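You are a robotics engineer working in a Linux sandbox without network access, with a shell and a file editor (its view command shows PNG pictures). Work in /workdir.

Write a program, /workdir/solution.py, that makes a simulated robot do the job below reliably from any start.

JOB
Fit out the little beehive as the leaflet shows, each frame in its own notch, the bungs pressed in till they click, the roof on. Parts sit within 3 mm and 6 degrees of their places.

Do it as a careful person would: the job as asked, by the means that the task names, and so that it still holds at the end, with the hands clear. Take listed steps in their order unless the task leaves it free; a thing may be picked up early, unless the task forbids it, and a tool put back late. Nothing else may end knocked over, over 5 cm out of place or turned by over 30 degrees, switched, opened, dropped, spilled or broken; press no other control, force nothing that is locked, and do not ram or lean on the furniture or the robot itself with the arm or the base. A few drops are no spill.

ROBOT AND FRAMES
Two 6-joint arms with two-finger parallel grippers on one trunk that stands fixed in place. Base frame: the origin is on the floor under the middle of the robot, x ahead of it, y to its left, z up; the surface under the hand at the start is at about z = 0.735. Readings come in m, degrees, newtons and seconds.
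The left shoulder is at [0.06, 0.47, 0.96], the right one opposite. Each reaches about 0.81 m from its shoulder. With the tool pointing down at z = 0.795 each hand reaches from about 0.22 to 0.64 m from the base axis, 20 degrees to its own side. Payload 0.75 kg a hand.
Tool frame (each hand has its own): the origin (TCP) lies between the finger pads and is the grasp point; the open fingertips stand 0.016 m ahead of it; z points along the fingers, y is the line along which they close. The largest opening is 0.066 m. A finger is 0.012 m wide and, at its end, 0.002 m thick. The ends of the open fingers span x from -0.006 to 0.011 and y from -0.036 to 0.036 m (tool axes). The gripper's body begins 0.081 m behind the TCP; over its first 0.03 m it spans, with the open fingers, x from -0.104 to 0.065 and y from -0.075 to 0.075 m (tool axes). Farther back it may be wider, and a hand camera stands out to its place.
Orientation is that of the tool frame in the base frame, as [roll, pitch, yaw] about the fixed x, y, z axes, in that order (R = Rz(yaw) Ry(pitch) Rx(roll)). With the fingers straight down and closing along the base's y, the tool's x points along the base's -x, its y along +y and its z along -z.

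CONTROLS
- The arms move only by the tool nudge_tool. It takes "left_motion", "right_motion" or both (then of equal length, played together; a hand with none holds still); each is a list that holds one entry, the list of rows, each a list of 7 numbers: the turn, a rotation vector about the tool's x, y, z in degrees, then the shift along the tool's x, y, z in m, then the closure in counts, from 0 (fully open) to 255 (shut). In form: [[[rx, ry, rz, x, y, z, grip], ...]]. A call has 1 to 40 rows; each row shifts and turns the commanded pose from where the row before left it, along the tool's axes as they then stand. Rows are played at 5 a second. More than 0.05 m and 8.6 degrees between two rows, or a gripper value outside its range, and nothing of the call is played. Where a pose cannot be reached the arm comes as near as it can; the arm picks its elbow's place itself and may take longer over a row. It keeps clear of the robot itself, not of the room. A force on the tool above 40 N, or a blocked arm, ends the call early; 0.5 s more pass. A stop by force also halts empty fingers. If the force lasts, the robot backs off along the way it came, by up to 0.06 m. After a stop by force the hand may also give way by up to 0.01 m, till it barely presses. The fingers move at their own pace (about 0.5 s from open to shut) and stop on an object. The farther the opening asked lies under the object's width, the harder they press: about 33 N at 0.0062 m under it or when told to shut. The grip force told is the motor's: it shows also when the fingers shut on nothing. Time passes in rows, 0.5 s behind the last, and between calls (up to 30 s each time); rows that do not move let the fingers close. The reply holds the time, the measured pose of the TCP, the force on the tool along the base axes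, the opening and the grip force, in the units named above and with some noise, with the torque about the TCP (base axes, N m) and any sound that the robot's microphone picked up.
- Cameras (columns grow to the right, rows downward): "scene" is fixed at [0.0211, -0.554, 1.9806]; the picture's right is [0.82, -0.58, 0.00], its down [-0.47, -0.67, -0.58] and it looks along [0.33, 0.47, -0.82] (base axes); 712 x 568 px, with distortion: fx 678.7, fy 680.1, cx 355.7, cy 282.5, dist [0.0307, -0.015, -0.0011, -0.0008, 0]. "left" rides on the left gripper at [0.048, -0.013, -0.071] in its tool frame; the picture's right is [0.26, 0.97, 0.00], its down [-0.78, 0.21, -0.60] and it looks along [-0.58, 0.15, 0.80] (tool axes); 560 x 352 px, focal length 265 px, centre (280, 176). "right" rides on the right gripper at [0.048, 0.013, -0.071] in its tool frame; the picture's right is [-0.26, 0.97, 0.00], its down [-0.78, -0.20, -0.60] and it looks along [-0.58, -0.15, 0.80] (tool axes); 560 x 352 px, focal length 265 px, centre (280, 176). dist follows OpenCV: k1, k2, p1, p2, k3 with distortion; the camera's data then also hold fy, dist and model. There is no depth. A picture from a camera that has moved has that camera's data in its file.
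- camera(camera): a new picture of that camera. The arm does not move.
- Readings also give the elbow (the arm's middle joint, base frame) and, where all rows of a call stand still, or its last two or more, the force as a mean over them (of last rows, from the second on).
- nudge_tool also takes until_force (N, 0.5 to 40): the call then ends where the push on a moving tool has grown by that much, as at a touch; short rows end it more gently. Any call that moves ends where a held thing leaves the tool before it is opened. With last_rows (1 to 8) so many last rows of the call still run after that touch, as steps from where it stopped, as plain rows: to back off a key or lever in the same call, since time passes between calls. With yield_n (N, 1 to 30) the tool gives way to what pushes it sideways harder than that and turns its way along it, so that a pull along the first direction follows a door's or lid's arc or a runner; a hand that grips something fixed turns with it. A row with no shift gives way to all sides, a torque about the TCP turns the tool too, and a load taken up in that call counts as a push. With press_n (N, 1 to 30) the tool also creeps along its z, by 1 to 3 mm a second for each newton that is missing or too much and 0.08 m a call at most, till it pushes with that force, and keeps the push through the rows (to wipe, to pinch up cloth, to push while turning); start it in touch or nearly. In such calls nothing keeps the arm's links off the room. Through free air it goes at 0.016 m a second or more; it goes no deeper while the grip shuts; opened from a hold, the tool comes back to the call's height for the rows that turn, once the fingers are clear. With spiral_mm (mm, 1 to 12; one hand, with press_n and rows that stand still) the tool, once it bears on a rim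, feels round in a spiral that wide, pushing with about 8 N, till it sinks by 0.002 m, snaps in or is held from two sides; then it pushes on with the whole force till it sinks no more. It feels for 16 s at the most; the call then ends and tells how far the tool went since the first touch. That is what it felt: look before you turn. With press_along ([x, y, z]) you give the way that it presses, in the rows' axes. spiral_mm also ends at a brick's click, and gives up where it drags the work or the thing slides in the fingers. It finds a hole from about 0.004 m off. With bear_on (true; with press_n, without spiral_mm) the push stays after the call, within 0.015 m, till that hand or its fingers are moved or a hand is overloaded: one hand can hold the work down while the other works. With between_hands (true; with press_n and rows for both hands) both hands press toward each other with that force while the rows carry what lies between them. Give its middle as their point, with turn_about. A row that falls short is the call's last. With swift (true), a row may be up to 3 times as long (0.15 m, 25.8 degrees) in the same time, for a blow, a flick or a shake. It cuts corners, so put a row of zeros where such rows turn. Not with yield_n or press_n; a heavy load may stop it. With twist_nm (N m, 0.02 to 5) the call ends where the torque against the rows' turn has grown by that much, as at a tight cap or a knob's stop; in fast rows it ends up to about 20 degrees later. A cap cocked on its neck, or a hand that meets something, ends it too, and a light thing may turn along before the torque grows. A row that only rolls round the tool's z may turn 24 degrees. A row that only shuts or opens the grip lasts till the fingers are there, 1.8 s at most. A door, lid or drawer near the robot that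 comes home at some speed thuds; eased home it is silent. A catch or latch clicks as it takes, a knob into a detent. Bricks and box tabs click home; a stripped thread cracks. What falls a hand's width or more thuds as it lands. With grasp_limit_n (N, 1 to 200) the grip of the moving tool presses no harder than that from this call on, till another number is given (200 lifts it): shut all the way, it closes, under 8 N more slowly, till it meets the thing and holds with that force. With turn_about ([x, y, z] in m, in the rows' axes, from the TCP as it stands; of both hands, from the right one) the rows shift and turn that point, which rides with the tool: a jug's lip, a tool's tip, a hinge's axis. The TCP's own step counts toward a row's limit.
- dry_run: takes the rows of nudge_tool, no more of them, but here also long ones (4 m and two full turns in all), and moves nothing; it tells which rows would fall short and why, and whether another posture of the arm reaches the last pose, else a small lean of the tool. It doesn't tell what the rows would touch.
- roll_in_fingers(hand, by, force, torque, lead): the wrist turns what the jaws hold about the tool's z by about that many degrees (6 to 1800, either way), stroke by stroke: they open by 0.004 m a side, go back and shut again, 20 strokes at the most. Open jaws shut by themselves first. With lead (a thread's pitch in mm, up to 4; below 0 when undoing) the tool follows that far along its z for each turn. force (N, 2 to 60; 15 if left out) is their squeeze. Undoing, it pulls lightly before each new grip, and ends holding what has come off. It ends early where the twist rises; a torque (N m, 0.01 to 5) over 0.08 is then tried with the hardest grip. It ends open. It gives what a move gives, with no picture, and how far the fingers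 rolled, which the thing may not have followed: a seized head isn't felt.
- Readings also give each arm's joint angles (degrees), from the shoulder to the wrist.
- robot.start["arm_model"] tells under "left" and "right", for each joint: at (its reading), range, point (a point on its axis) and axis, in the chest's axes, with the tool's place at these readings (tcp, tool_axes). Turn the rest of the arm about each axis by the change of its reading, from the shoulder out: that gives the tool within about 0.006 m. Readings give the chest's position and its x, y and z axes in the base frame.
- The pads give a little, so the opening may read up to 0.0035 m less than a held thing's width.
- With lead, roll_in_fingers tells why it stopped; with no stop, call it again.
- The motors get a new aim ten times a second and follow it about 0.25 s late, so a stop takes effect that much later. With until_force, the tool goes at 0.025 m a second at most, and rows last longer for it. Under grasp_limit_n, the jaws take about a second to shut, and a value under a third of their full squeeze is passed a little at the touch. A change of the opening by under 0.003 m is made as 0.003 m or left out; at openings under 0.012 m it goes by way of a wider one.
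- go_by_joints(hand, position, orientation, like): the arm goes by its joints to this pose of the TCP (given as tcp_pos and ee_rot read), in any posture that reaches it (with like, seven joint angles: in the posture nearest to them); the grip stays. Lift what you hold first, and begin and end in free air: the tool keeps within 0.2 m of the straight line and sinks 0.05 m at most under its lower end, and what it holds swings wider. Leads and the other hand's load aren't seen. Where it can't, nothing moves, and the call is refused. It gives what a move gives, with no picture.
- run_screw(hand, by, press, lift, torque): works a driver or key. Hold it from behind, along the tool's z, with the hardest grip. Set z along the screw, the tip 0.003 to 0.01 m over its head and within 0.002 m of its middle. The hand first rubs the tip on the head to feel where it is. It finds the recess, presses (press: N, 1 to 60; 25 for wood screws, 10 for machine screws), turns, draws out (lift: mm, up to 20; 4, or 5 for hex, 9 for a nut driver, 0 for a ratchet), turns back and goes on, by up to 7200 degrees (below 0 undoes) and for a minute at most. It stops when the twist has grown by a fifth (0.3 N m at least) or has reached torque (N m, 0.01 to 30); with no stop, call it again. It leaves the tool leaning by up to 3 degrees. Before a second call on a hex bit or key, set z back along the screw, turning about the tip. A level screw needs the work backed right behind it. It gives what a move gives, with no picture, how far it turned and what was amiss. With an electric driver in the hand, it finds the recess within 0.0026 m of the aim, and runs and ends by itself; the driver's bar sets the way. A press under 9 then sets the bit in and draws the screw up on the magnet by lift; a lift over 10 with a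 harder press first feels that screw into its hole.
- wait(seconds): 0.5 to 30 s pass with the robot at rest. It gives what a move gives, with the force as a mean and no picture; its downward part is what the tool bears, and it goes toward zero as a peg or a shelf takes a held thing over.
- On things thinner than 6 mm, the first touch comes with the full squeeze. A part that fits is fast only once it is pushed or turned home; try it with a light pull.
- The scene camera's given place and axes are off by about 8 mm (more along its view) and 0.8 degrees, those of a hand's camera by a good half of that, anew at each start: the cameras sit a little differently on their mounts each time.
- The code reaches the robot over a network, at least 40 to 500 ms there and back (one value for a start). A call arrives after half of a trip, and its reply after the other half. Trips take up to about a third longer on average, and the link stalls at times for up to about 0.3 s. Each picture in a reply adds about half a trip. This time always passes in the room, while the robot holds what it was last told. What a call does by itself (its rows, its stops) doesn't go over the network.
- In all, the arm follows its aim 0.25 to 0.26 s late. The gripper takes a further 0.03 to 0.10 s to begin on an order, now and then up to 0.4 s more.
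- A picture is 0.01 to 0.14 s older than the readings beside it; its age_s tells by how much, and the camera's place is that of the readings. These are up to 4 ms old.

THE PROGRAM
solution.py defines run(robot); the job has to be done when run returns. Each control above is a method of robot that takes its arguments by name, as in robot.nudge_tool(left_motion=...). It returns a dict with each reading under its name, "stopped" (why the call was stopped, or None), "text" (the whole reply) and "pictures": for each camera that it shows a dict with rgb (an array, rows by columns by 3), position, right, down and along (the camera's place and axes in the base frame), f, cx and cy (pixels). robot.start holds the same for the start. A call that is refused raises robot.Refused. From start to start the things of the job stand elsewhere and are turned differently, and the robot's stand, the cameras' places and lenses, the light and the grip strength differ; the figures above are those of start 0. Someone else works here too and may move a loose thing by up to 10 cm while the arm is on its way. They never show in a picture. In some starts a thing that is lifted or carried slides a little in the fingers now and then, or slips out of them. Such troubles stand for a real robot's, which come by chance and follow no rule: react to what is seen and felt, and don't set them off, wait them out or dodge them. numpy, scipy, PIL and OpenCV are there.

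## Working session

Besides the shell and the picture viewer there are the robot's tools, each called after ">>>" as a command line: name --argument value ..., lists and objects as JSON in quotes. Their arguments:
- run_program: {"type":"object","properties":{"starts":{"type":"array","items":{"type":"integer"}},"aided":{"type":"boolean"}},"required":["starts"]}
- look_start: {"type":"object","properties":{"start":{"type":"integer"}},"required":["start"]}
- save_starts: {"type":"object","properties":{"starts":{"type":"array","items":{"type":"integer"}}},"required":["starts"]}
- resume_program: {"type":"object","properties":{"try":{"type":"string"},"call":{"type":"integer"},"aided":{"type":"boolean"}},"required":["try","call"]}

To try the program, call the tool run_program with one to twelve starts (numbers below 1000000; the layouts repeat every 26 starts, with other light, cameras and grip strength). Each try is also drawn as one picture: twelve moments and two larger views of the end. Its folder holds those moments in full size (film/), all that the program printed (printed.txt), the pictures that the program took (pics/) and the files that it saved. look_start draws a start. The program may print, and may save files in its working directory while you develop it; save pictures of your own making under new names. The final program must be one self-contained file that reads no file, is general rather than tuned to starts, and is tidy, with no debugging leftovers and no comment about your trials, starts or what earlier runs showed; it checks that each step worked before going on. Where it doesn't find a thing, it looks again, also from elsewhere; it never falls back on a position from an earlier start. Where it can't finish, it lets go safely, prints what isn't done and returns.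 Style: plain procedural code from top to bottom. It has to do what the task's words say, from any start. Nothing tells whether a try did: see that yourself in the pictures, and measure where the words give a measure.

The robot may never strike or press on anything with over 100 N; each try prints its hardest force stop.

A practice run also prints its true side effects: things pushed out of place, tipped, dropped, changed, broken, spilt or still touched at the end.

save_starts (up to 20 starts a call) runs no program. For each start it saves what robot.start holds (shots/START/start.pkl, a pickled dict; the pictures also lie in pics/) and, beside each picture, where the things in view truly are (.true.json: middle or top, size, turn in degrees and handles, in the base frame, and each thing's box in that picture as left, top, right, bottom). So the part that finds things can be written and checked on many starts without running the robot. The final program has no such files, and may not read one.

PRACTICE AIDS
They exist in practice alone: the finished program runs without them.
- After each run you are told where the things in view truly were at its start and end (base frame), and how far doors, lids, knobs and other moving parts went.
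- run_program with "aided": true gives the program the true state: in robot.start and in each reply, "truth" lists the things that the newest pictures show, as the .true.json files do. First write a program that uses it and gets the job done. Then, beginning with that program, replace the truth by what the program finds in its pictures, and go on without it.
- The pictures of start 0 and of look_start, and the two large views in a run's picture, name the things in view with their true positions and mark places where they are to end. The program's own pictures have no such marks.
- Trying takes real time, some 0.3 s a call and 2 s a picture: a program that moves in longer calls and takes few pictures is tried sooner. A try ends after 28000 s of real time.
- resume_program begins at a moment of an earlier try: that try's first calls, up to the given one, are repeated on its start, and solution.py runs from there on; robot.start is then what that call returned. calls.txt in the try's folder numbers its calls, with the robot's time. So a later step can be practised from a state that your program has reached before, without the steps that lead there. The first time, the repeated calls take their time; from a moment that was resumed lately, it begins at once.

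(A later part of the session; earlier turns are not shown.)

>>> run_program --starts '[105,107,108,111,113,115,117,118,122,123,124,125]' --aided true

```text
start 105: the program ran to its end; ended at 2071 s after 1052 calls; force stops 1, the hardest at 40 N; side effects: none; picture: runs/047_start105/film.png
truly, at the start (base frame, m): mating hive box middle [0.526, 0.065, 0.802], turned -90.0 degrees; honey frame middle [0.633, 0.408, 0.785], turned -90.0 degrees; foundation frame middle [0.633, 0.252, 0.785], turned -90.0 degrees; brood frame middle [0.633, 0.46, 0.785], turned -90.0 degrees; foundation frame middle [0.633, 0.304, 0.785], turned -90.0 degrees; honey frame middle [0.633, 0.356, 0.785], turned -90.0 degrees; queen excluder middle [0.455, -0.12, 0.787], turned -90.0 degrees; frame feeder middle [0.455, -0.185, 0.786], turned -90.0 degrees; landing board middle [0.42, -0.31, 0.754], turned -90.0 degrees; entrance block middle [0.49, -0.32, 0.766], turned -90.0 degrees; crown board middle [0.403, 0.314, 0.756], turned -15.0 degrees; hive roof middle [0.673, -0.271, 0.773], turned 2.0 degrees; feed hole bung middle [0.485, -0.25, 0.755], turned -90.0 degrees; feed hole bung middle [0.425, -0.25, 0.755], turned -90.0 degrees
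truly, at the end (base frame, m): mating hive box middle [0.526, 0.065, 0.802], turned -90.0 degrees; landing board middle [0.45, 0.064, 0.766], turned -89.0 degrees; entrance block middle [0.482, 0.064, 0.788], turned 90.0 degrees; hive roof middle [0.555, 0.066, 0.884], turned 91.0 degrees
Trying again: the left arm was stopped on its way.
The frame 1 slipped out of the fingers.
Trying again: the left arm was stopped while lifting.
The frame 1 slipped out of the fingers.
Trying again: the right arm was stopped while lifting.
The hive is fitted out.

start 107: the program ran to its end; ended at 1918 s after 1011 calls; force stops 0; side effects: none; picture: runs/047_start107/film.png
truly, at the start (base frame, m): mating hive box middle [0.526, -0.035, 0.802], turned -90.0 degrees; honey frame middle [0.633, 0.308, 0.785], turned -90.0 degrees; foundation frame middle [0.633, 0.152, 0.785], turned -90.0 degrees; brood frame middle [0.633, 0.36, 0.785], turned -90.0 degrees; foundation frame middle [0.633, 0.204, 0.785], turned -90.0 degrees; honey frame middle [0.633, 0.256, 0.785], turned -90.0 degrees; queen excluder middle [0.455, -0.22, 0.787], turned -90.0 degrees; frame feeder middle [0.455, -0.285, 0.786], turned -90.0 degrees; landing board middle [0.42, -0.472, 0.754], turned 134.0 degrees; entrance block middle [0.49, -0.42, 0.766], turned -90.0 degrees; crown board middle [0.467, 0.26, 0.759], turned -90.0 degrees; hive roof middle [0.703, -0.379, 0.773], turned -6.0 degrees; feed hole bung middle [0.496, -0.362, 0.755], turned -2.0 degrees; feed hole bung middle [0.296, -0.459, 0.746], turned -33.0 degrees; hive parts board middle [0.545, -0.035, 0.745], turned -90.0 degrees
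truly, at the end (base frame, m): mating hive box middle [0.526, -0.034, 0.802], turned -90.0 degrees; landing board middle [0.45, -0.035, 0.766], turned -89.0 degrees; entrance block middle [0.483, -0.034, 0.788], turned 90.0 degrees; hive roof middle [0.556, -0.033, 0.884], turned 90.0 degrees
The hive is fitted out.

start 108: the program ran to its end; ended at 1639 s after 964 calls; force stops 0; side effects: none; picture: runs/047_start108/film.png
truly, at the start (base frame, m): mating hive box middle [0.526, 0.015, 0.802], turned -90.0 degrees; honey frame middle [0.633, 0.358, 0.785], turned -90.0 degrees; foundation frame middle [0.633, 0.202, 0.785], turned -90.0 degrees; brood frame middle [0.633, 0.41, 0.785], turned -90.0 degrees; foundation frame middle [0.633, 0.254, 0.785], turned -90.0 degrees; honey frame middle [0.633, 0.306, 0.785], turned -90.0 degrees; queen excluder middle [0.455, -0.17, 0.787], turned -90.0 degrees; frame feeder middle [0.455, -0.235, 0.786], turned -90.0 degrees; landing board middle [0.254, -0.394, 0.745], turned 72.0 degrees; entrance block middle [0.493, -0.389, 0.766], turned 33.0 degrees; crown board middle [0.459, 0.414, 0.756], turned -101.0 degrees; hive roof middle [0.623, -0.282, 0.773], turned -90.0 degrees; feed hole bung middle [0.483, -0.335, 0.755], turned -135.0 degrees; feed hole bung middle [0.425, -0.3, 0.755], turned -90.0 degrees; hive parts board middle [0.545, 0.015, 0.745], turned -90.0 degrees
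truly, at the end (base frame, m): mating hive box middle [0.526, 0.014, 0.802], turned -90.0 degrees; landing board middle [0.45, 0.012, 0.766], turned -89.0 degrees; entrance block middle [0.482, 0.014, 0.788], turned 89.0 degrees; hive roof middle [0.554, 0.014, 0.884], turned -89.0 degrees
The hive is fitted out.

start 111: the program ran to its end; ended at 1799 s after 1044 calls; force stops 0; side effects: none; picture: runs/047_start111/film.png
truly, at the start (base frame, m): mating hive box middle [0.526, -0.035, 0.802], turned -90.0 degrees; honey frame middle [0.633, 0.308, 0.785], turned -90.0 degrees; foundation frame middle [0.633, 0.152, 0.785], turned -90.0 degrees; brood frame middle [0.633, 0.36, 0.785], turned -90.0 degrees; foundation frame middle [0.633, 0.204, 0.785], turned -90.0 degrees; honey frame middle [0.633, 0.256, 0.785], turned -90.0 degrees; queen excluder middle [0.455, -0.22, 0.787], turned -90.0 degrees; frame feeder middle [0.455, -0.285, 0.786], turned -90.0 degrees; landing board middle [0.43, -0.49, 0.752], turned 99.0 degrees; entrance block middle [0.294, -0.192, 0.757], turned -15.0 degrees; crown board middle [0.425, 0.26, 0.756], turned -172.0 degrees; hive roof middle [0.708, -0.374, 0.773], turned -170.0 degrees; feed hole bung middle [0.485, -0.35, 0.755], turned -90.0 degrees; feed hole bung middle [0.425, -0.35, 0.755], turned -90.0 degrees
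truly, at the end (base frame, m): mating hive box middle [0.524, -0.035, 0.802], turned -92.0 degrees; landing board middle [0.448, -0.033, 0.766], turned -91.0 degrees; entrance block middle [0.48, -0.035, 0.788], turned 89.0 degrees; hive roof middle [0.554, -0.036, 0.884], turned -91.0 degrees
Trying again: the crown board is not seen where it was.
Trying again: the crown board is not seen where it was.
The hive is fitted out.

start 113: the program ran to its end; ended at 1616 s after 907 calls; force stops 0; side effects: none; picture: runs/047_start113/film.png
truly, at the start (base frame, m): mating hive box middle [0.517, 0.006, 0.802], turned -90.0 degrees; honey frame middle [0.626, 0.348, 0.785], turned -90.0 degrees; foundation frame middle [0.625, 0.192, 0.785], turned -90.0 degrees; brood frame middle [0.627, 0.4, 0.785], turned -90.0 degrees; foundation frame middle [0.626, 0.244, 0.785], turned -90.0 degrees; honey frame middle [0.626, 0.296, 0.785], turned -90.0 degrees; queen excluder middle [0.445, -0.179, 0.787], turned -90.0 degrees; frame feeder middle [0.445, -0.244, 0.786], turned -90.0 degrees; landing board middle [0.37, -0.425, 0.754], turned 155.0 degrees; entrance block middle [0.479, -0.379, 0.766], turned -90.0 degrees; crown board middle [0.398, 0.269, 0.756], turned -5.0 degrees; hive roof middle [0.612, -0.292, 0.773], turned -90.0 degrees; feed hole bung middle [0.474, -0.309, 0.755], turned -90.0 degrees; feed hole bung middle [0.414, -0.309, 0.755], turned -90.0 degrees; hive parts board middle [0.536, 0.005, 0.745], turned -90.0 degrees
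truly, at the end (base frame, m): mating hive box middle [0.518, 0.007, 0.802], turned -90.0 degrees; landing board middle [0.442, 0.008, 0.766], turned -90.0 degrees; entrance block middle [0.475, 0.008, 0.788], turned 90.0 degrees; hive roof middle [0.545, 0.007, 0.884], turned -90.0 degrees
The hive is fitted out.

start 115: the program ran to its end; ended at 1628 s after 913 calls; force stops 0; side effects: none; picture: runs/047_start115/film.png
truly, at the start (base frame, m): mating hive box middle [0.526, 0.015, 0.802], turned -90.0 degrees; honey frame middle [0.633, 0.358, 0.785], turned -90.0 degrees; foundation frame middle [0.633, 0.202, 0.785], turned -90.0 degrees; brood frame middle [0.633, 0.41, 0.785], turned -90.0 degrees; foundation frame middle [0.633, 0.254, 0.785], turned -90.0 degrees; honey frame middle [0.633, 0.306, 0.785], turned -90.0 degrees; queen excluder middle [0.455, -0.17, 0.787], turned -90.0 degrees; frame feeder middle [0.433, -0.219, 0.786], turned -86.0 degrees; landing board middle [0.433, -0.43, 0.753], turned -101.0 degrees; entrance block middle [0.418, -0.143, 0.766], turned -10.0 degrees; crown board middle [0.414, 0.308, 0.759], turned 63.0 degrees; hive roof middle [0.623, -0.282, 0.773], turned -90.0 degrees; feed hole bung middle [0.498, -0.314, 0.755], turned -55.0 degrees; feed hole bung middle [0.295, -0.408, 0.746], turned 128.0 degrees; hive parts board middle [0.545, 0.015, 0.745], turned -90.0 degrees
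truly, at the end (base frame, m): mating hive box middle [0.525, 0.017, 0.802], turned -90.0 degrees; landing board middle [0.448, 0.016, 0.766], turned -89.0 degrees; entrance block middle [0.482, 0.017, 0.788], turned 90.0 degrees; hive roof middle [0.555, 0.017, 0.884], turned -90.0 degrees
The hive is fitted out.

start 117: the program ran to its end; ended at 2180 s after 1004 calls; force stops 0; side effects: none; picture: runs/047_start117/film.png
truly, at the start (base frame, m): mating hive box middle [0.513, -0.062, 0.802], turned -91.0 degrees; honey frame middle [0.625, 0.28, 0.785], turned -91.0 degrees; foundation frame middle [0.623, 0.124, 0.785], turned -91.0 degrees; brood frame middle [0.626, 0.332, 0.785], turned -91.0 degrees; foundation frame middle [0.624, 0.176, 0.785], turned -91.0 degrees; honey frame middle [0.624, 0.228, 0.785], turned -91.0 degrees; queen excluder middle [0.439, -0.246, 0.787], turned -91.0 degrees; frame feeder middle [0.439, -0.311, 0.786], turned -91.0 degrees; landing board middle [0.398, -0.509, 0.753], turned 43.0 degrees; entrance block middle [0.376, -0.204, 0.766], turned 172.0 degrees; crown board middle [0.435, 0.231, 0.759], turned 97.0 degrees; hive roof middle [0.606, -0.36, 0.773], turned -91.0 degrees; feed hole bung middle [0.46, -0.401, 0.755], turned 44.0 degrees; feed hole bung middle [0.408, -0.402, 0.755], turned -66.0 degrees
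truly, at the end (base frame, m): mating hive box middle [0.513, -0.061, 0.802], turned -91.0 degrees; landing board middle [0.437, -0.06, 0.766], turned -91.0 degrees; entrance block middle [0.47, -0.06, 0.788], turned -91.0 degrees; hive roof middle [0.542, -0.061, 0.884], turned -91.0 degrees
Trying again: the crown board is not seen where it was.
The hive is fitted out.

start 118: the program ran to its end; ended at 1970 s after 912 calls; force stops 0; side effects: none; picture: runs/047_start118/film.png
truly, at the start (base frame, m): mating hive box middle [0.526, 0.065, 0.802], turned -90.0 degrees; honey frame middle [0.633, 0.408, 0.785], turned -90.0 degrees; foundation frame middle [0.633, 0.252, 0.785], turned -90.0 degrees; brood frame middle [0.633, 0.46, 0.785], turned -90.0 degrees; foundation frame middle [0.633, 0.304, 0.785], turned -90.0 degrees; honey frame middle [0.633, 0.356, 0.785], turned -90.0 degrees; queen excluder middle [0.455, -0.12, 0.787], turned -90.0 degrees; frame feeder middle [0.455, -0.185, 0.786], turned -90.0 degrees; landing board middle [0.428, -0.247, 0.754], turned -13.0 degrees; crown board middle [0.432, 0.402, 0.759], turned 59.0 degrees; hive roof middle [0.623, -0.232, 0.773], turned -90.0 degrees; feed hole bung middle [0.476, -0.385, 0.747], turned 104.0 degrees; feed hole bung middle [0.32, -0.347, 0.746], turned 45.0 degrees
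truly, at the end (base frame, m): mating hive box middle [0.526, 0.065, 0.802], turned -90.0 degrees; landing board middle [0.45, 0.065, 0.766], turned -89.0 degrees; entrance block middle [0.483, 0.064, 0.788], turned -89.0 degrees; hive roof middle [0.555, 0.064, 0.884], turned -90.0 degrees
The hive is fitted out.

start 122: the program ran to its end; ended at 1656 s after 920 calls; force stops 0; side effects: none; picture: runs/047_start122/film.png
truly, at the start (base frame, m): mating hive box middle [0.526, 0.015, 0.802], turned -90.0 degrees; honey frame middle [0.633, 0.358, 0.785], turned -90.0 degrees; foundation frame middle [0.633, 0.202, 0.785], turned -90.0 degrees; brood frame middle [0.633, 0.41, 0.785], turned -90.0 degrees; foundation frame middle [0.633, 0.254, 0.785], turned -90.0 degrees; honey frame middle [0.633, 0.306, 0.785], turned -90.0 degrees; queen excluder middle [0.455, -0.17, 0.787], turned -90.0 degrees; frame feeder middle [0.407, -0.236, 0.786], turned -73.0 degrees; landing board middle [0.391, -0.389, 0.754], turned 137.0 degrees; entrance block middle [0.485, -0.354, 0.766], turned -168.0 degrees; crown board middle [0.425, 0.34, 0.759], turned -60.0 degrees; hive roof middle [0.675, -0.358, 0.773], turned 178.0 degrees; feed hole bung middle [0.485, -0.3, 0.755], turned -90.0 degrees; feed hole bung middle [0.425, -0.3, 0.755], turned -90.0 degrees; hive parts board middle [0.545, 0.015, 0.745], turned -90.0 degrees
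truly, at the end (base frame, m): mating hive box middle [0.526, 0.016, 0.802], turned -90.0 degrees; landing board middle [0.451, 0.017, 0.766], turned -90.0 degrees; entrance block middle [0.482, 0.016, 0.788], turned 90.0 degrees; hive roof middle [0.556, 0.016, 0.884], turned -90.0 degrees
The hive is fitted out.

start 123: the program ran to its end; ended at 1823 s after 940 calls; force stops 0; side effects: none; picture: runs/047_start123/film.png
truly, at the start (base frame, m): mating hive box middle [0.526, 0.015, 0.802], turned -90.0 degrees; honey frame middle [0.633, 0.358, 0.785], turned -90.0 degrees; foundation frame middle [0.633, 0.202, 0.785], turned -90.0 degrees; brood frame middle [0.633, 0.41, 0.785], turned -90.0 degrees; foundation frame middle [0.633, 0.254, 0.785], turned -90.0 degrees; honey frame middle [0.633, 0.306, 0.785], turned -90.0 degrees; queen excluder middle [0.455, -0.17, 0.787], turned -90.0 degrees; frame feeder middle [0.455, -0.235, 0.786], turned -90.0 degrees; landing board middle [0.421, -0.33, 0.754], turned 165.0 degrees; entrance block middle [0.292, -0.131, 0.757], turned -61.0 degrees; crown board middle [0.418, 0.289, 0.759], turned 43.0 degrees; hive roof middle [0.646, -0.366, 0.773], turned -77.0 degrees; feed hole bung middle [0.496, -0.315, 0.755], turned -179.0 degrees; feed hole bung middle [0.333, -0.376, 0.746], turned 136.0 degrees; hive parts board middle [0.545, 0.015, 0.745], turned -90.0 degrees
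truly, at the end (base frame, m): mating hive box middle [0.526, 0.016, 0.802], turned -90.0 degrees; landing board middle [0.45, 0.017, 0.766], turned -90.0 degrees; entrance block middle [0.482, 0.016, 0.788], turned 90.0 degrees; hive roof middle [0.554, 0.016, 0.884], turned 90.0 degrees
The hive is fitted out.

start 124: the program ran to its end; ended at 1781 s after 982 calls; force stops 0; side effects: none; picture: runs/047_start124/film.png
truly, at the start (base frame, m): mating hive box middle [0.526, -0.035, 0.802], turned -90.0 degrees; honey frame middle [0.633, 0.308, 0.785], turned -90.0 degrees; foundation frame middle [0.633, 0.152, 0.785], turned -90.0 degrees; brood frame middle [0.633, 0.36, 0.785], turned -90.0 degrees; foundation frame middle [0.633, 0.204, 0.785], turned -90.0 degrees; honey frame middle [0.633, 0.256, 0.785], turned -90.0 degrees; queen excluder middle [0.455, -0.22, 0.787], turned -90.0 degrees; frame feeder middle [0.455, -0.285, 0.786], turned -90.0 degrees; landing board middle [0.407, -0.362, 0.754], turned -12.0 degrees; entrance block middle [0.479, -0.482, 0.763], turned 76.0 degrees; crown board middle [0.463, 0.346, 0.757], turned 95.0 degrees; hive roof middle [0.623, -0.332, 0.773], turned -90.0 degrees; feed hole bung middle [0.298, -0.147, 0.746], turned -99.0 degrees; feed hole bung middle [0.322, -0.434, 0.746], turned 21.0 degrees
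truly, at the end (base frame, m): mating hive box middle [0.526, -0.033, 0.802], turned -90.0 degrees; landing board middle [0.451, -0.034, 0.766], turned -90.0 degrees; entrance block middle [0.483, -0.033, 0.788], turned -90.0 degrees; hive roof middle [0.556, -0.033, 0.884], turned -90.0 degrees
The hive is fitted out.

start 125: the program ran to its end; ended at 1780 s after 961 calls; force stops 0; side effects: none; picture: runs/047_start125/film.png
truly, at the start (base frame, m): mating hive box middle [0.526, 0.065, 0.802], turned -90.0 degrees; honey frame middle [0.633, 0.408, 0.785], turned -90.0 degrees; foundation frame middle [0.633, 0.252, 0.785], turned -90.0 degrees; brood frame middle [0.633, 0.46, 0.785], turned -90.0 degrees; foundation frame middle [0.633, 0.304, 0.785], turned -90.0 degrees; honey frame middle [0.633, 0.356, 0.785], turned -90.0 degrees; queen excluder middle [0.455, -0.12, 0.787], turned -90.0 degrees; frame feeder middle [0.455, -0.185, 0.786], turned -90.0 degrees; landing board middle [0.376, -0.382, 0.752], turned -1.0 degrees; entrance block middle [0.461, -0.369, 0.766], turned -28.0 degrees; crown board middle [0.402, 0.386, 0.756], turned 145.0 degrees; hive roof middle [0.623, -0.232, 0.773], turned -90.0 degrees; feed hole bung middle [0.485, -0.25, 0.755], turned -90.0 degrees; feed hole bung middle [0.413, -0.294, 0.755], turned 58.0 degrees; hive parts board middle [0.545, 0.065, 0.745], turned -90.0 degrees
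truly, at the end (base frame, m): mating hive box middle [0.528, 0.067, 0.802], turned -92.0 degrees; landing board middle [0.452, 0.07, 0.766], turned -93.0 degrees; entrance block middle [0.485, 0.069, 0.788], turned -92.0 degrees; hive roof middle [0.557, 0.066, 0.884], turned -92.0 degrees
Trying again: the left arm was stopped on its way.
The entrance block slipped out of the fingers.
The hive is fitted out.
```

```bash
cd /workdir && python3 ev.py 047 | grep -v "HIVE MOVED" | cut -c1-270
```

```text
== runs/047_start105 [1051 2062s] C
  attempts entranc:0 entranc:0 landing:0 frame5:0 frame4:0 frame3:0 frame3:0 frame2:0 frame1:0 queenex:0 feeder:0 crownbo:0 firstbu:0 firstbu:0 secondb:0 roof:0 | presses 8
   [507 1050s] STOP stopped in row 5 (left hand): the held thing left the tool; the commanded pose is now the measured one []
   [507 1050s] TROUBLE the left arm was stopped on its way
   [512 1058s] spot frame 1 2  NOT FOUND
   [524 1117s] STOP stopped in row 5 (left hand): the held thing left the tool; the commanded pose is now the measured one []
   [524 1117s] TROUBLE the left arm was stopped while lifting
   [1010 1973s] STOP stopped in row 1 (right hand): the force on the tool passed its limit at 40 N (the readings are from after the s
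   [1010 1973s] TROUBLE the right arm was stopped while lifting
  own  entranc 0.8/1 landing 1.1/1 frame5 0.5/1 frame4 1.3/1 frame3 1.7/1 frame2 2.0/1 frame1 1.2/1 queenex 0.7/0 feeder 1.3/0 crownbo 1.3/0 roof 1.3/0
  true entranc0 1.1/0/0 landing0 1.1/0/1 honey f1 1.4/0/0 foundat1 0.2/0/0 brood f0 0.2/0/0 foundat0 0.2/0/0 honey f0 1.1/0/0 queen e0 0.9/0/1 frame f0 0.9/0/0 crown b0 1.4/0/0 feed ho0 1.5/0/0 feed ho1 1.0/0/0 hive ro0 1.4/0/1
== runs/047_start107 [1009 1908s] C
  attempts entranc:0 landing:4 frame5:0 frame5:0 frame4:0 frame4:0 frame3:0 frame2:0 frame1:0 queenex:0 feeder:0 crownbo:0 crownbo:0 firstbu:0 secondb:0 roof:0 | presses 10
  own  entranc 1.1/0 landing 1.9/1 frame5 0.8/1 frame4 1.6/1 frame3 0.8/1 frame2 1.0/1 frame1 2.1/1 queenex 0.8/1 feeder 1.0/0 crownbo 1.3/0 roof 1.6/0
  true entranc0 0.4/0/0 landing0 1.1/0/1 honey f1 0.2/0/0 foundat1 0.2/0/0 brood f0 1.1/0/0 foundat0 0.2/0/0 honey f0 0.2/0/0 queen e0 0.2/0/0 frame f0 1.3/0/0 crown b0 1.0/0/0 feed ho0 1.9/0/0 feed ho1 1.0/0/0 hive ro0 1.7/0/0
== runs/047_start108 [962 1629s] CH
  attempts entranc:0 landing:4 frame5:0 frame4:0 frame3:0 frame2:0 frame1:0 queenex:1 feeder:0 crownbo:0 firstbu:0 firstbu:0 secondb:0 roof:0 | presses 10
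  own  entranc 0.6/1 landing 0.6/1 frame5 0.5/0 frame4 1.0/1 frame3 1.6/0 frame2 1.8/1 frame1 2.6/3 queenex 1.2/1 feeder 0.9/1 crownbo 1.3/0 roof 1.4/1
  true entranc0 0.6/0/-1 landing0 2.0/0/1 honey f1 0.2/0/0 foundat1 0.2/0/0 brood f0 0.2/0/0 foundat0 0.2/0/0 honey f0 0.2/0/0 queen e0 0.9/0/0 frame f0 0.9/0/0 crown b0 0.2/0/1 feed ho0 1.2/1/0 feed ho1 1.0/0/0 hive ro0 1.5/0/1
== runs/047_start111 [1042 1789s] C
  attempts entranc:0 landing:0 frame5:0 frame5:0 frame4:0 frame4:0 frame3:1 frame2:0 frame1:0 queenex:0 feeder:0 crownbo:0 firstbu:0 secondb:0 roof:0 | presses 13
   [824 1472s] TROUBLE the crown board is not seen where it was
   [843 1504s] TROUBLE the crown board is not seen where it was
  own  entranc 0.4/1 landing 0.3/0 frame5 0.3/0 frame4 0.5/1 frame3 1.7/2 frame2 0.9/1 frame1 2.3/1 queenex 0.5/1 feeder 0.9/0 crownbo 1.5/0 roof 1.4/1
  true entranc0 1.6/0/1 landing0 0.8/0/1 honey f1 0.3/0/0 foundat1 0.2/0/0 brood f0 0.2/0/0 foundat0 1.0/0/0 honey f0 1.7/0/0 queen e0 0.3/0/0 frame f0 1.2/0/0 crown b0 1.5/0/1 feed ho0 1.6/0/0 feed ho1 1.7/1/0 hive ro0 1.4/0/1
== runs/047_start113 [906 1607s] CH
  attempts entranc:1 landing:1 frame5:0 frame4:0 frame3:1 frame2:1 frame1:0 queenex:0 feeder:0 crownbo:0 firstbu:0 secondb:0 roof:0 | presses 9
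  own  entranc 1.4/1 landing 0.7/1 frame5 0.4/1 frame4 1.2/1 frame3 0.7/0 frame2 0.4/0 frame1 1.0/0 queenex 0.9/1 feeder 0.8/1 crownbo 0.8/0 roof 1.8/0
  true entranc0 1.1/0/0 landing0 1.1/0/0 honey f1 1.0/0/0 foundat1 0.2/0/0 brood f0 0.2/0/0 foundat0 0.2/0/0 honey f0 0.9/0/0 queen e0 0.2/0/-1 frame f0 0.1/0/0 crown b0 1.0/0/-1 feed ho0 1.5/0/0 feed ho1 1.2/0/0 hive ro0 2.3/0/0[-2.1  0.   1. ]
== runs/047_start115 [912 1618s] CH
  attempts entranc:0 entranc:0 landing:0 frame5:0 frame4:0 frame3:0 frame2:0 frame1:0 queenex:0 feeder:0 crownbo:0 firstbu:0 firstbu:0 secondb:0 roof:0 | presses 9
  own  entranc 1.1/1 landing 1.7/1 frame5 0.7/1 frame4 0.8/1 frame3 0.4/0 frame2 1.2/0 frame1 3.3/4 queenex 0.9/0 feeder 0.9/1 crownbo 1.1/0 roof 1.2/0
  true entranc0 0.4/0/0 landing0 1.5/0/1 honey f1 0.2/0/0 foundat1 1.0/0/0 brood f0 1.4/0/0 foundat0 1.4/0/0 honey f0 1.4/0/0 queen e0 1.5/0/0 frame f0 0.1/0/0 crown b0 1.1/0/0 feed ho0 0.5/0/0 feed ho1 1.2/0/0 hive ro0 1.3/0/0
== runs/047_start117 [1003 2171s] C
  attempts entranc:0 landing:1 frame5:0 frame5:0 frame4:0 frame4:0 frame3:1 frame2:0 frame1:0 queenex:0 feeder:0 crownbo:0 crownbo:0 firstbu:0 secondb:0 roof:0 | presses 10
   [867 1894s] TROUBLE the crown board is not seen where it was
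  own  entranc 0.4/1 landing 0.2/0 frame5 1.1/1 frame4 0.5/1 frame3 0.5/0 frame2 2.0/1 frame1 1.1/0 queenex 1.0/0 feeder 0.6/0 crownbo 0.5/0 roof 0.9/0
  true entranc0 0.5/0/0 landing0 0.5/0/0 honey f1 0.7/0/0 foundat1 1.1/0/0 brood f0 0.7/0/0 foundat0 0.6/0/0 honey f0 0.9/0/0 queen e0 0.5/0/0 frame f0 0.8/0/0 crown b0 0.6/0/0 feed ho1 0.1/1/0 feed ho0 1.1/0/0 hive ro0 1.1/0/0
== runs/047_start118 [911 1960s] CH
  attempts entranc:0 landing:1 frame5:0 frame4:0 frame3:0 frame2:2 frame1:0 queenex:0 feeder:0 crownbo:0 firstbu:0 firstbu:0 secondb:0 roof:0 | presses 8
  own  entranc 0.5/1 landing 1.3/1 frame5 1.6/1 frame4 1.5/1 frame3 0.9/0 frame2 0.6/1 frame1 0.7/0 queenex 0.9/0 feeder 0.5/0 crownbo 1.0/0 roof 1.8/0
  true entranc0 1.1/0/1 landing0 0.4/0/1 honey f1 0.9/0/0 foundat1 0.9/0/0 brood f0 1.4/0/0 foundat0 1.4/0/0 honey f0 1.0/0/0 queen e0 0.9/0/0 frame f0 0.9/0/0 crown b0 1.0/0/0 feed ho0 0.5/0/0 feed ho1 1.5/0/0 hive ro0 1.4/0/0
== runs/047_start122 [919 1647s] CH
  attempts entranc:1 landing:0 frame5:0 frame4:1 frame3:0 frame2:0 frame1:0 queenex:0 feeder:0 crownbo:0 firstbu:0 firstbu:0 secondb:0 roof:0 | presses 10
  own  entranc 0.7/0 landing 0.7/1 frame5 1.5/1 frame4 1.5/1 frame3 0.9/1 frame2 0.8/0 frame1 1.7/1 queenex 0.7/0 feeder 0.4/0 crownbo 0.9/0 roof 1.2/0
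  true entranc0 0.6/0/0 landing0 1.4/0/0 honey f1 1.0/0/0 foundat1 0.9/0/0 brood f0 1.4/0/0 foundat0 1.1/0/0 honey f0 1.0/0/0 queen e0 0.2/0/0 frame f0 1.3/0/0 crown b0 1.0/0/0 feed ho0 1.7/0/0 feed ho1 1.0/0/0 hive ro0 1.3/0/0
== runs/047_start123 [939 1815s] CH
  attempts entranc:0 landing:0 frame5:0 frame4:1 frame3:0 frame2:0 frame1:0 queenex:0 feeder:0 crownbo:0 firstbu:0 secondb:0 secondb:0 roof:0 roof:0 | presses 9
  own  entranc 0.5/1 landing 1.3/0 frame5 0.9/0 frame4 0.5/0 frame3 0.8/1 frame2 0.6/1 frame1 1.8/1 queenex 0.8/0 feeder 0.7/0 crownbo 1.1/0 roof 1.9/0
  true entranc0 0.6/0/0 landing0 1.1/0/0 honey f1 1.0/0/0 foundat1 0.2/0/0 brood f0 0.2/0/0 foundat0 1.1/0/0 honey f0 0.2/0/0 queen e0 1.0/0/0 frame f0 1.0/0/0 crown b0 1.5/0/0 feed ho1 0.5/0/0 feed ho0 1.9/0/0 hive ro0 1.5/0/0
== runs/047_start124 [981 1773s] CH
  attempts entranc:0 landing:3 frame5:0 frame5:0 frame4:0 frame4:0 frame3:0 frame2:0 frame1:0 queenex:0 feeder:0 crownbo:0 firstbu:0 secondb:0 roof:0 | presses 10
  own  entranc 0.6/0 landing 1.4/1 frame5 0.9/1 frame4 0.5/1 frame3 0.7/1 frame2 2.7/1 frame1 3.3/1 queenex 0.5/0 feeder 1.3/0 crownbo 1.0/0 roof 1.8/2
  true entranc0 0.4/0/0 landing0 1.4/0/0 honey f1 0.9/0/0 foundat1 1.4/0/0 brood f0 1.0/0/0 foundat0 1.4/0/0 honey f0 1.4/0/0 queen e0 0.9/0/0 frame f0 0.9/0/0 crown b0 0.2/0/0 feed ho0 1.0/0/0 feed ho1 0.5/0/0 hive ro0 1.3/0/0
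== runs/047_start125 [960 1772s] CH
  attempts entranc:0 entranc:0 landing:0 landing:0 frame5:0 frame4:0 frame3:0 frame2:0 frame1:0 queenex:0 feeder:0 crownbo:1 firstbu:0 firstbu:0 secondb:0 roof:0 | presses 8
   [102 351s] STOP stopped in row 8 (left hand): the held thing left the tool; the commanded pose is now the measured one []
   [102 351s] TROUBLE the left arm was stopped on its way
  own  entranc 0.4/1 landing 0.8/0 frame5 0.6/0 frame4 0.8/1 frame3 0.7/1 frame2 0.9/1 frame1 0.6/1 queenex 0.6/1 feeder 0.5/0 crownbo 2.1/0 roof 0.7/1
  true entranc0 0.6/0/0 landing0 0.6/0/-1 honey f1 0.3/0/0 foundat1 0.2/0/0 brood f0 0.2/0/0 foundat0 0.7/0/0 honey f0 1.1/0/0 queen e0 0.3/0/0 frame f0 0.3/0/0 crown b0 1.5/0/0 feed ho0 1.6/0/0 feed ho1 0.8/0/0 hive ro0 1.0/0/0
```

```bash
cd /workdir && awk '/PLAN roof/{p=1} p' runs/047_start105/notes.txt | cut -c1-330 | head -24; echo; sed -n '/^\[79[0-9] /,/^\[90[0-9] /p' runs/047_start111/notes.txt | cut -c1-220 | head -80; echo; sed -n '/^\[85[0-9] /,/^\[89[0-9] /p' runs/047_start117/notes.txt | cut -c1-220
```

```text
[968 1881s] PLAN roof right 10.28 (0.6, 0) [ 628.9 -275.1  794.9 -179.3  -59.9    1.6] True
[971 1894s] before roof score 0.55 n 314 strain 0.7 at [ 677.5 -272.4  743.7   -0.2   -0.4   92.1] [ 0.5 -0.8 -0.8 -0.4 -0.1 -0.1] opening 0.038
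   lower 0.6 -1.2 -14.5 r0.3 o0 f2 | 1.3 -0.1 -9.3 r0.4 o0 f3 | 0.7 0.2 -5.3 r1.1 o0 f3 | 0.3 -0.9 -2.4 r1.4 o0 f4 | 0.5 -0.5 -0.7 r1.5 o0 f3 (5)
[977 1902s] closed 0.0155 0.016
[979 1904s] held roof 1 score 0.57 n 314 [-1.1 -0.   0.9 -0.7 -0.8  0.6] width 15.5 
[982 1931s] watch 120 [ 338.5   16.4 1016.3  174.6   62.2 -164. ]
[986 1949s] base score 0.71 n 280 strain 1.2 [-0.6 -0.9 -0.8 -0.   0.1 -0.3]
[986 1949s] base score 0.00 n 0 strain 0.0 [0. 0. 0. 0. 0. 0.]
[986 1949s] held roof 1 score 0.70 n 482 [-1.1 -0.2  1.4  1.7 -3.  -1.1] width 15.5 
   lower 1.5 1.3 -15.0 r0.7 o0 f-1 | 0.9 1.0 -10.9 r0.7 o0 f1 | 0.0 0.5 -5.0 r0.8 o0 f0 | -0.6 -0.0 -5.6 r0.6 o2 f0 | -0.9 -0.4 -5.7 r0.4 o4 f1 | 0.7 0.4 1.5 r0.7 o0 f-1 (6)
[994 1957s] base score 0.61 n 284 strain 1.3 [ 0.2 -1.   0.   0.   0.  -0.4]
[994 1957s] base score 0.00 n 0 strain 0.0 [0. 0. 0. 0. 0. 0.]
[994 1957s] held roof 1 score 0.72 n 475 [-1.1  0.3  0.7  0.2 -2.6 -0.3] width 15.5 
[994 1957s] gate 0.033 end 0.025 heights 12.4 28.4 [ 0.4  2.6 20.5  3.2 -0.3  0.1]
   lower 0.2 1.3 -18.6 r3.2 o0 f-1 | 0.8 1.2 -13.0 r3.3 o0 f-1 | -0.2 -0.3 -7.4 r1.3 o11 f2 | 0.1 0.3 -3.5 r1.1 o9 f1 | 0.5 0.7 -2.4 r1.2 o9 f3 | 0.5 0.8 -2.4 r1.2 o11 f3 | 0.3 0.7 -2.2 r1.1 o13 f5 | -0.3 0.3 -1.7 r1.0 o15 f6 (13)
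[1008 1968s] base score 0.59 n 193 strain 0.5 [-0.5 -0.6 -0.6 -0.   0.1 -0.2]
[1008 1968s] base score 0.00 n 0 strain 0.0 [0. 0. 0. 0. 0. 0.]
[1008 1968s] held roof 1 score 0.73 n 489 [ 0.5  0.2  0.1 -0.4  0.3  0.4] width 15.5 
[1008 1968s] gate 0.009 end 0.0018 heights 3.4 5.5 [-1.1  0.   4.4  0.2 -0.4  0.2]
[1009 1972s] lift short 24.01
[1010 1973s] STOP stopped in row 1 (right hand): the force on the tool passed its limit at 40 N (the readings are from after the stop); the commanded pose is now the measured one []
[1010 1973s] TROUBLE the right arm was stopped while lifting
[1012 1976s] lift short 9.071
[1017 1996s] watch 120 [ 329.9   34.8 1022.1 -175.7   60.1 -157.6]

[792 1411s] press 21 [ 15.7 -12.7  23.4] None height -0.9
[793 1413s] CHECKPOINT
[797 1431s] confirm second bung score 0.68 n 77 strain 0.0 at [ 484.  -338.6  744.6   -1.1    0.6    0.9]
[797 1431s] PLAN second bung right 2.656 (1, 0) [ 481.6 -329.   767.5  178.9  -35.9  -73.4] True
[799 1437s] before second bung score 0.62 n 98 strain 0.1 at [ 483.8 -338.3  744.1   -0.6    1.1    0.7] [-0.2  0.3 -0.5  0.5  0.5 -0.2] opening 0.05
   lower 0.8 1.6 -13.6 r0.2 o0 f2 | 1.7 1.7 -8.4 r0.2 o0 f3 | 0.6 0.0 -4.8 r0.5 o0 f3 | -0.1 -0.0 -2.0 r0.7 o0 f2 | -0.9 0.0 -0.6 r1.1 o0 f3 (5)
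[805 1444s] closed 0.0259 0.028
[807 1445s] held second bung 1 score 0.64 n 65 [-0.4 -0.1 -0.1 -0.   0.  -0. ] width 25.9 
[807 1445s] way grade 2 25
[808 1452s] watch 84 [ 615.6  136.4 1008.1 -154.   -45.9 -158.3]
[811 1462s] base score 0.72 n 697 strain 0.7 [-0.6 -0.1 -0.4  0.1  0.  -0.2]
[811 1462s] base score 0.85 n 483 strain 0.7 [-0.4 -0.4 -0.4 -0.   0.1 -0.2]
[811 1462s] held second bung 2 score 0.68 n 104 [-0.2  0.   0.  -0.  -0.4 -0. ] width 25.9 
   lower 1.2 2.1 -18.2 r0.7 o0 f3 | 0.9 0.8 -13.3 r0.4 o0 f2 | 0.2 -0.4 -10.7 r0.2 o1 f2 | -0.0 -1.2 -8.8 r0.1 o1 f3 | 0.2 -1.3 -6.5 r0.2 o1 f3 | 0.7 -0.6 -4.3 r0.2 o1 f3 | -0.6 0.3 -2.5 r0.2 o2 f5 | -0.5 0.3 -2.1 r0.2 o
[821 1470s] base score 0.72 n 673 strain 0.3 [-0.  -0.2 -0.4  0.1  0.  -0. ]
[821 1470s] base score 0.81 n 383 strain 0.6 [ 0.1 -0.5 -0.6 -0.1  0.  -0. ]
[821 1470s] held second bung 2 score 0.72 n 97 [-0.1  0.3 -0.   0.1 -4.5  0. ] width 25.9 SLID
[821 1470s] gate 0.012 end 0.004 heights 4.8 7.1 [-1.   1.6  6.   4.5  1.1  0.1]
[821 1470s] centre [ 1.88  0.05 -0.  ]
[824 1472s] base score 0.38 n 698 strain 1.3 [-0.   1.1 -1.1  0.2 -0.  -0. ]
[824 1472s] hive 2 score 0.99 n 64 [ 0.1 -0.1 -0.   0.  -0.  -0.1]
[824 1472s] base score 0.38 n 698 strain 1.3 [-0.   1.1 -1.1  0.2 -0.  -0. ]
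[824 1472s] hive 2 score 0.99 n 64 [ 0.1 -0.1 -0.   0.  -0.  -0.1]
[824 1472s] base score 0.12 n 450 strain 0.0 [-0.1  0.   0.   0.   0.   0. ]
[824 1472s] hive 2 score 0.00 n 0 [0. 0. 0. 0. 0. 0.]
[824 1472s] base score 0.12 n 450 strain 0.0 [-0.1  0.   0.   0.   0.   0. ]
[824 1472s] hive 2 score 0.00 n 0 [0. 0. 0. 0. 0. 0.]
[824 1472s] TROUBLE the crown board is not seen where it was
[827 1485s] watch 99 [ 598.4  137.7  986.4 -137.1  -28.2 -176.3]
[830 1494s] base score 0.73 n 734 strain 1.9 [-0.5 -1.2 -0.2  0.  -0.  -0.1]
[830 1494s] base score 0.85 n 520 strain 3.4 [-0.5 -2.1 -0.7 -0.2  0.1 -0.2]
[830 1494s] held second bung 2 score 0.69 n 113 [ 0.1  0.2  0.1 -0.   0.2 -0. ] width 25.9 
   lower -0.8 -0.2 -18.2 r0.4 o0 f3 | -0.1 -0.2 -13.5 r0.4 o0 f4 | 0.9 0.4 -9.3 r0.4 o0 f3 | 0.7 0.5 -7.3 r0.5 o0 f3 | 1.1 0.7 -4.5 r0.7 o0 f3 | 0.9 0.5 -2.9 r0.8 o1 f3 | 0.4 0.3 -1.9 r0.7 o3 f5 | 0.3 0.1 -1.3 r0.6 o6 f6
[840 1502s] base score 0.74 n 710 strain 1.0 [ 0.3 -0.9 -0.3  0.  -0.  -0.1]
[840 1502s] base score 0.79 n 388 strain 2.1 [ 0.1 -1.4 -0.8 -0.1  0.  -0.1]
[840 1502s] held second bung 2 score 0.67 n 96 [-0.   0.   0.  -0.  -0.2 -0. ] width 25.9 
[840 1502s] gate 0.012 end 0.004 heights 5.1 5.5 [-1.2  1.1  5.3  0.2  0.8 -0.1]
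[840 1502s] centre [ 1.54  0.42 -0.  ]
[843 1504s] base score 0.42 n 735 strain 1.5 [ 1.3 -0.4 -0.2  0.  -0.1  0.4]
[843 1504s] hive 2 score 0.94 n 31 [-0.6 -0.3  0.  -0.   0.   0.1]
[843 1504s] base score 0.42 n 735 strain 1.5 [ 1.3 -0.4 -0.2  0.  -0.1  0.4]
[843 1504s] hive 2 score 0.95 n 31 [-0.6 -0.3  0.  -0.   0.   0.1]
[843 1504s] base score 0.15 n 451 strain 0.1 [-0.1 -0.4 -0.  -0.   0.  -0. ]
[843 1504s] hive 2 score 0.00 n 0 [0. 0. 0. 0. 0. 0.]
[843 1504s] base score 0.15 n 451 strain 0.1 [-0.1 -0.4 -0.  -0.   0.  -0. ]
[843 1504s] hive 2 score 0.00 n 0 [0. 0. 0. 0. 0. 0.]
[843 1504s] TROUBLE the crown board is not seen where it was
[847 1518s] watch 94 [576.2 147.6 979.3 106.8 -41.6 -30. ]
[851 1531s] base score 0.72 n 466 strain 1.5 [-1.2 -0.7 -0.1  0.1  0.1 -0.1]
[851 1531s] base score 0.80 n 498 strain 3.1 [-1.  -1.8 -0.5 -0.2  0.1 -0.1]
[851 1531s] held second bung 2 score 0.66 n 107 [0.1 0.1 0.  0.  0.3 0. ] width 25.9 
   lower 0.4 -0.4 -20.2 r0.3 o0 f3 | 0.7 -1.1 -16.4 r0.3 o0 f4 | -0.1 0.9 -7.6 r0.4 o0 f2 | -0.3 0.3 -6.6 r0.2 o1 f2 | -0.4 0.3 -5.2 r0.3 o1 f4 | -0.4 -0.2 -2.3 r0.2 o1 f4 | -0.5 0.0 -1.4 r0.2 o3 f5 | -0.9 -0.1 -1.2 r0.1
[862 1539s] base score 0.73 n 435 strain 0.8 [-0.8 -0.6 -0.1  0.   0.1 -0. ]
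[862 1539s] base score 0.75 n 392 strain 2.4 [-0.7 -1.6 -0.6 -0.2  0.1 -0.1]
[862 1539s] held second bung 2 score 0.64 n 94 [-0.  -0.  -0.1 -0.  -0.   0. ] width 25.9 
[862 1539s] gate 0.012 end 0.004 heights 5.1 5.2 [0.  0.  5.2 0.2 0.1 0. ]
[862 1539s] centre [ 0.02 -0.05 -0.  ]
[862 1539s] seated second bung drop 0.004 attempt 0
[868 1559s] hive 2 score 0.77 n 348 [-0.8 -0.2 -0.2  0.  -0.  -0.1]
[868 1559s] confirm second bung score 0.73 n 91 strain 2.2 at [549.1 -94.  864.8   0.1  -1.5  59. ]
[868 1559s] MISS second bung [-1.42 -2.75  3.58] 1.381
[868 1559s] MISS second bung [-1.42 -2.75  3.58] 1.381
   lower 1.9 0.4 -16.6 r0.6 o0 f3 | 1.8 0.6 -10.4 r1.0 o0 f1 | -0.8 -0.2 -5.3 r0.5 o0 f3 | -0.8 -0.3 -5.0 r0.3 o3 f4 | -0.5 -1.1 -4.2 r0.4 o4 f5 | -0.4 -1.1 -4.2 r0.4 o7 f4 | -0.2 -1.2 -3.8 r0.2 o9 f8 (7)
[880 1587s] press 13 [11.6  7.4 13.1] None height 3.8
   lower 0.4 -0.8 -17.3 r0.6 o0 f2 | 0.4 -0.4 -13.6 r0.4 o0 f4 | 0.1 0.4 -9.7 r0.3 o0 f3 | 0.1 1.1 -6.4 r0.4 o1 f3 | -0.2 0.9 -4.6 r0.5 o2 f3 | -1.2 0.6 -3.2 r0.5 o4 f4 | -1.4 0.5 -2.9 r0.3 o5 f7 (7)
[894 1600s] press 24 [12.9  2.7 25.8] None height 2.9
   lower 0.2 2.2 -16.8 r0.5 o0 f2 | 0.4 1.1 -11.9 r0.7 o0 f2 | -0.7 -0.4 -10.6 r0.6 o3 f2 | -0.5 -0.8 -7.1 r0.6 o3 f3 | -0.1 -0.8 -3.7 r0.3 o3 f2 | -0.3 -1.4 -2.5 r0.3 o4 f7 (6)
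[912 1616s] press 27 [ 3.3  6.3 28.6] None height 2.5
   lower -0.3 -0.1 -19.2 r0.4 o0 f2 | 0.0 -0.1 -15.6 r0.5 o0 f3 | -0.7 1.0 -8.0 r0.5 o1 f2 | -0.2 0.3 -2.8 r0.5 o0 f1 | -0.3 0.3 -2.7 r0.4 o2 f2 | -0.5 0.1 -2.6 r0.3 o4 f6 | -1.6 -0.1 -1.4 r0.3 o5 f5 | -1.7 -0.1 -1.0 r0.
[932 1634s] press 30 [ 8.4  3.3 31.2] None height 1.0
   lower 1.0 1.0 -17.1 r0.2 o0 f3 | 0.3 0.7 -10.9 r0.4 o0 f2 | -0.3 0.3 -2.2 r0.7 o0 f1 | -1.4 -0.2 -2.1 r0.5 o2 f3 | -1.9 -0.6 -1.5 r0.3 o3 f6 | -1.9 -0.6 -1.5 r0.2 o5 f5 | -0.7 -1.5 -1.1 r0.4 o6 f6 | 0.7 -2.0 -0.3 r0.9
[952 1652s] press 30 [11.4  9.9 29.7] None height 0.3
   lower -1.2 -0.3 -19.9 r0.1 o0 f4 | -0.4 0.5 -15.3 r0.2 o0 f3 | -0.1 0.3 -4.5 r0.4 o0 f-0 | 0.0 0.6 -3.1 r0.6 o1 f2 | 0.1 0.7 -1.6 r0.7 o2 f3 | -0.8 0.5 -1.4 r0.6 o3 f5 | -1.6 0.3 -1.3 r0.3 o5 f5 | -1.8 0.2 -0.9 r0.3 o
[967 1666s] press 30 [ 4.6  1.2 18.8] snap height 0.9
   lower 0.3 -0.0 -18.0 r0.2 o0 f3 | 0.7 0.3 -11.7 r0.4 o0 f2 | 0.0 0.2 -8.5 r0.4 o1 f2 | -1.1 0.2 -5.7 r0.2 o2 f3 | -0.4 0.1 -3.2 r0.1 o2 f4 | 0.1 0.0 -0.7 r0.4 o2 f1 (6)
[981 1680s] press 21 [11.3  7.  24.6] None height 0.7
   lower -0.3 -1.7 -18.3 r0.2 o0 f2 | 0.3 -0.4 -13.5 r0.3 o0 f4 | -0.7 0.2 -5.4 r0.3 o0 f3 | -0.1 0.4 -2.1 r0.3 o0 f2 | 0.0 0.2 -1.3 r0.2 o1 f2 | 0.1 0.1 -1.1 r0.4 o2 f5 | -0.1 0.1 -1.0 r0.5 o4 f4 | -0.6 -0.3 -1.0 r0.3 o
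[997 1694s] press 21 [10.8  6.  21.1] None height 1.0
[998 1696s] CHECKPOINT
[1000 1703s] confirm roof score 0.75 n 531 strain 0.5 at [ 707.3 -361.3  744.2   -0.2    0.1  100.3]

[851 1860s] held second bung 1 score 0.64 n 74 [-0.1 -0.4  0.1 -0.1 -0.1 -0. ] width 26.2 
[853 1871s] watch 120 [ 519.4  215.4 1012.4  108.2   15.4   14.1]
[856 1882s] base score 0.65 n 446 strain 0.9 [-0.6 -1.  -0.7 -0.1 -0.1  0.2]
[856 1882s] base score 0.83 n 400 strain 2.4 [-0.2 -1.8 -0.3 -0.2 -0.   0.1]
[856 1882s] held second bung 2 score 0.62 n 99 [-0.   0.4 -0.6 -0.  -0.1  0. ] width 26.2 
   lower 0.5 -1.0 -20.3 r0.2 o0 f3 | 1.4 -0.9 -15.7 r0.4 o0 f4 | 2.6 0.2 -5.9 r1.2 o0 f-1 | 2.4 0.7 -2.6 r1.5 o0 f1 | 1.8 -0.9 -2.1 r0.9 o3 f6 | 1.7 -1.1 -2.0 r0.9 o5 f6 (6)
[864 1890s] base score 0.65 n 414 strain 1.2 [-0.9 -1.  -0.9 -0.2 -0.   0.2]
[864 1890s] base score 0.72 n 240 strain 1.8 [ 0.1 -1.5 -0.  -0.1 -0.   0.1]
[864 1890s] held second bung 2 score 0.66 n 95 [ 0.   0.  -0.3  0.  -0.1  0. ] width 26.2 
[864 1890s] gate 0.012 end 0.004 heights 5.8 6.3 [1.  1.3 6.1 0.9 0.2 0.4]
[864 1890s] centre [ 1.51 -0.68 -0.  ]
[867 1894s] base score 0.31 n 427 strain 0.2 [-0.   0.3  0.1  0.  -0.   0.1]
[867 1894s] hive 2 score 0.49 n 30 [-0.1  0.  -0.  -0.   0.   0. ]
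[867 1894s] base score 0.31 n 427 strain 0.2 [-0.   0.3  0.1  0.  -0.   0.1]
[867 1894s] hive 2 score 0.51 n 34 [-0.1 -0.1  0.1 -0.   0.   0. ]
[867 1894s] base score 0.13 n 331 strain 0.3 [-0.1  0.6  0.2  0.1  0.  -0.1]
[867 1894s] hive 2 score 0.00 n 0 [0. 0. 0. 0. 0. 0.]
[867 1894s] base score 0.13 n 331 strain 0.3 [-0.1  0.6  0.2  0.1  0.  -0.1]
[867 1894s] hive 2 score 0.00 n 0 [0. 0. 0. 0. 0. 0.]
[867 1894s] TROUBLE the crown board is not seen where it was
[872 1910s] watch 120 [ 490.4  161.9  963.7 -138.7   18.1 -175.8]
[875 1920s] base score 0.65 n 446 strain 0.2 [-0.4  0.  -0.2 -0.  -0.  -0.1]
[875 1920s] base score 0.83 n 416 strain 1.0 [-0.1 -1.2 -0.2 -0.1 -0.   0. ]
[875 1920s] held second bung 2 score 0.68 n 119 [ 0.2  0.1  0.2 -0.1 -0.  -0.1] width 26.2 
   lower -0.5 -0.1 -19.2 r0.2 o0 f4 | -0.1 0.4 -15.4 r0.2 o0 f4 | 0.9 -0.4 -7.3 r0.4 o0 f3 | 0.9 -0.8 -6.3 r0.4 o1 f3 | 0.5 -1.0 -5.2 r0.4 o1 f4 | 0.8 -0.7 -2.9 r0.4 o2 f4 | 0.6 -0.5 -2.0 r0.4 o4 f5 | 0.5 -0.5 -1.2 r0.4 
[886 1932s] base score 0.70 n 397 strain 0.4 [-0.8 -0.1 -0.2 -0.   0.  -0. ]
[886 1932s] base score 0.75 n 242 strain 0.8 [ 0.2 -0.9  0.2 -0.1 -0.   0. ]
[886 1932s] held second bung 2 score 0.67 n 104 [-0.1 -0.1  0.  -0.1 -0.4 -0.1] width 26.2 
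[886 1932s] gate 0.012 end 0.004 heights 5.0 5.4 [0.7 0.4 5.2 0.7 0.1 0.2]
[886 1932s] centre [ 0.64 -0.57 -0.  ]
[886 1932s] seated second bung drop 0.004 attempt 0
[891 1949s] hive 2 score 0.77 n 356 [-0.2  0.8 -0.5  0.   0.  -0.1]
```

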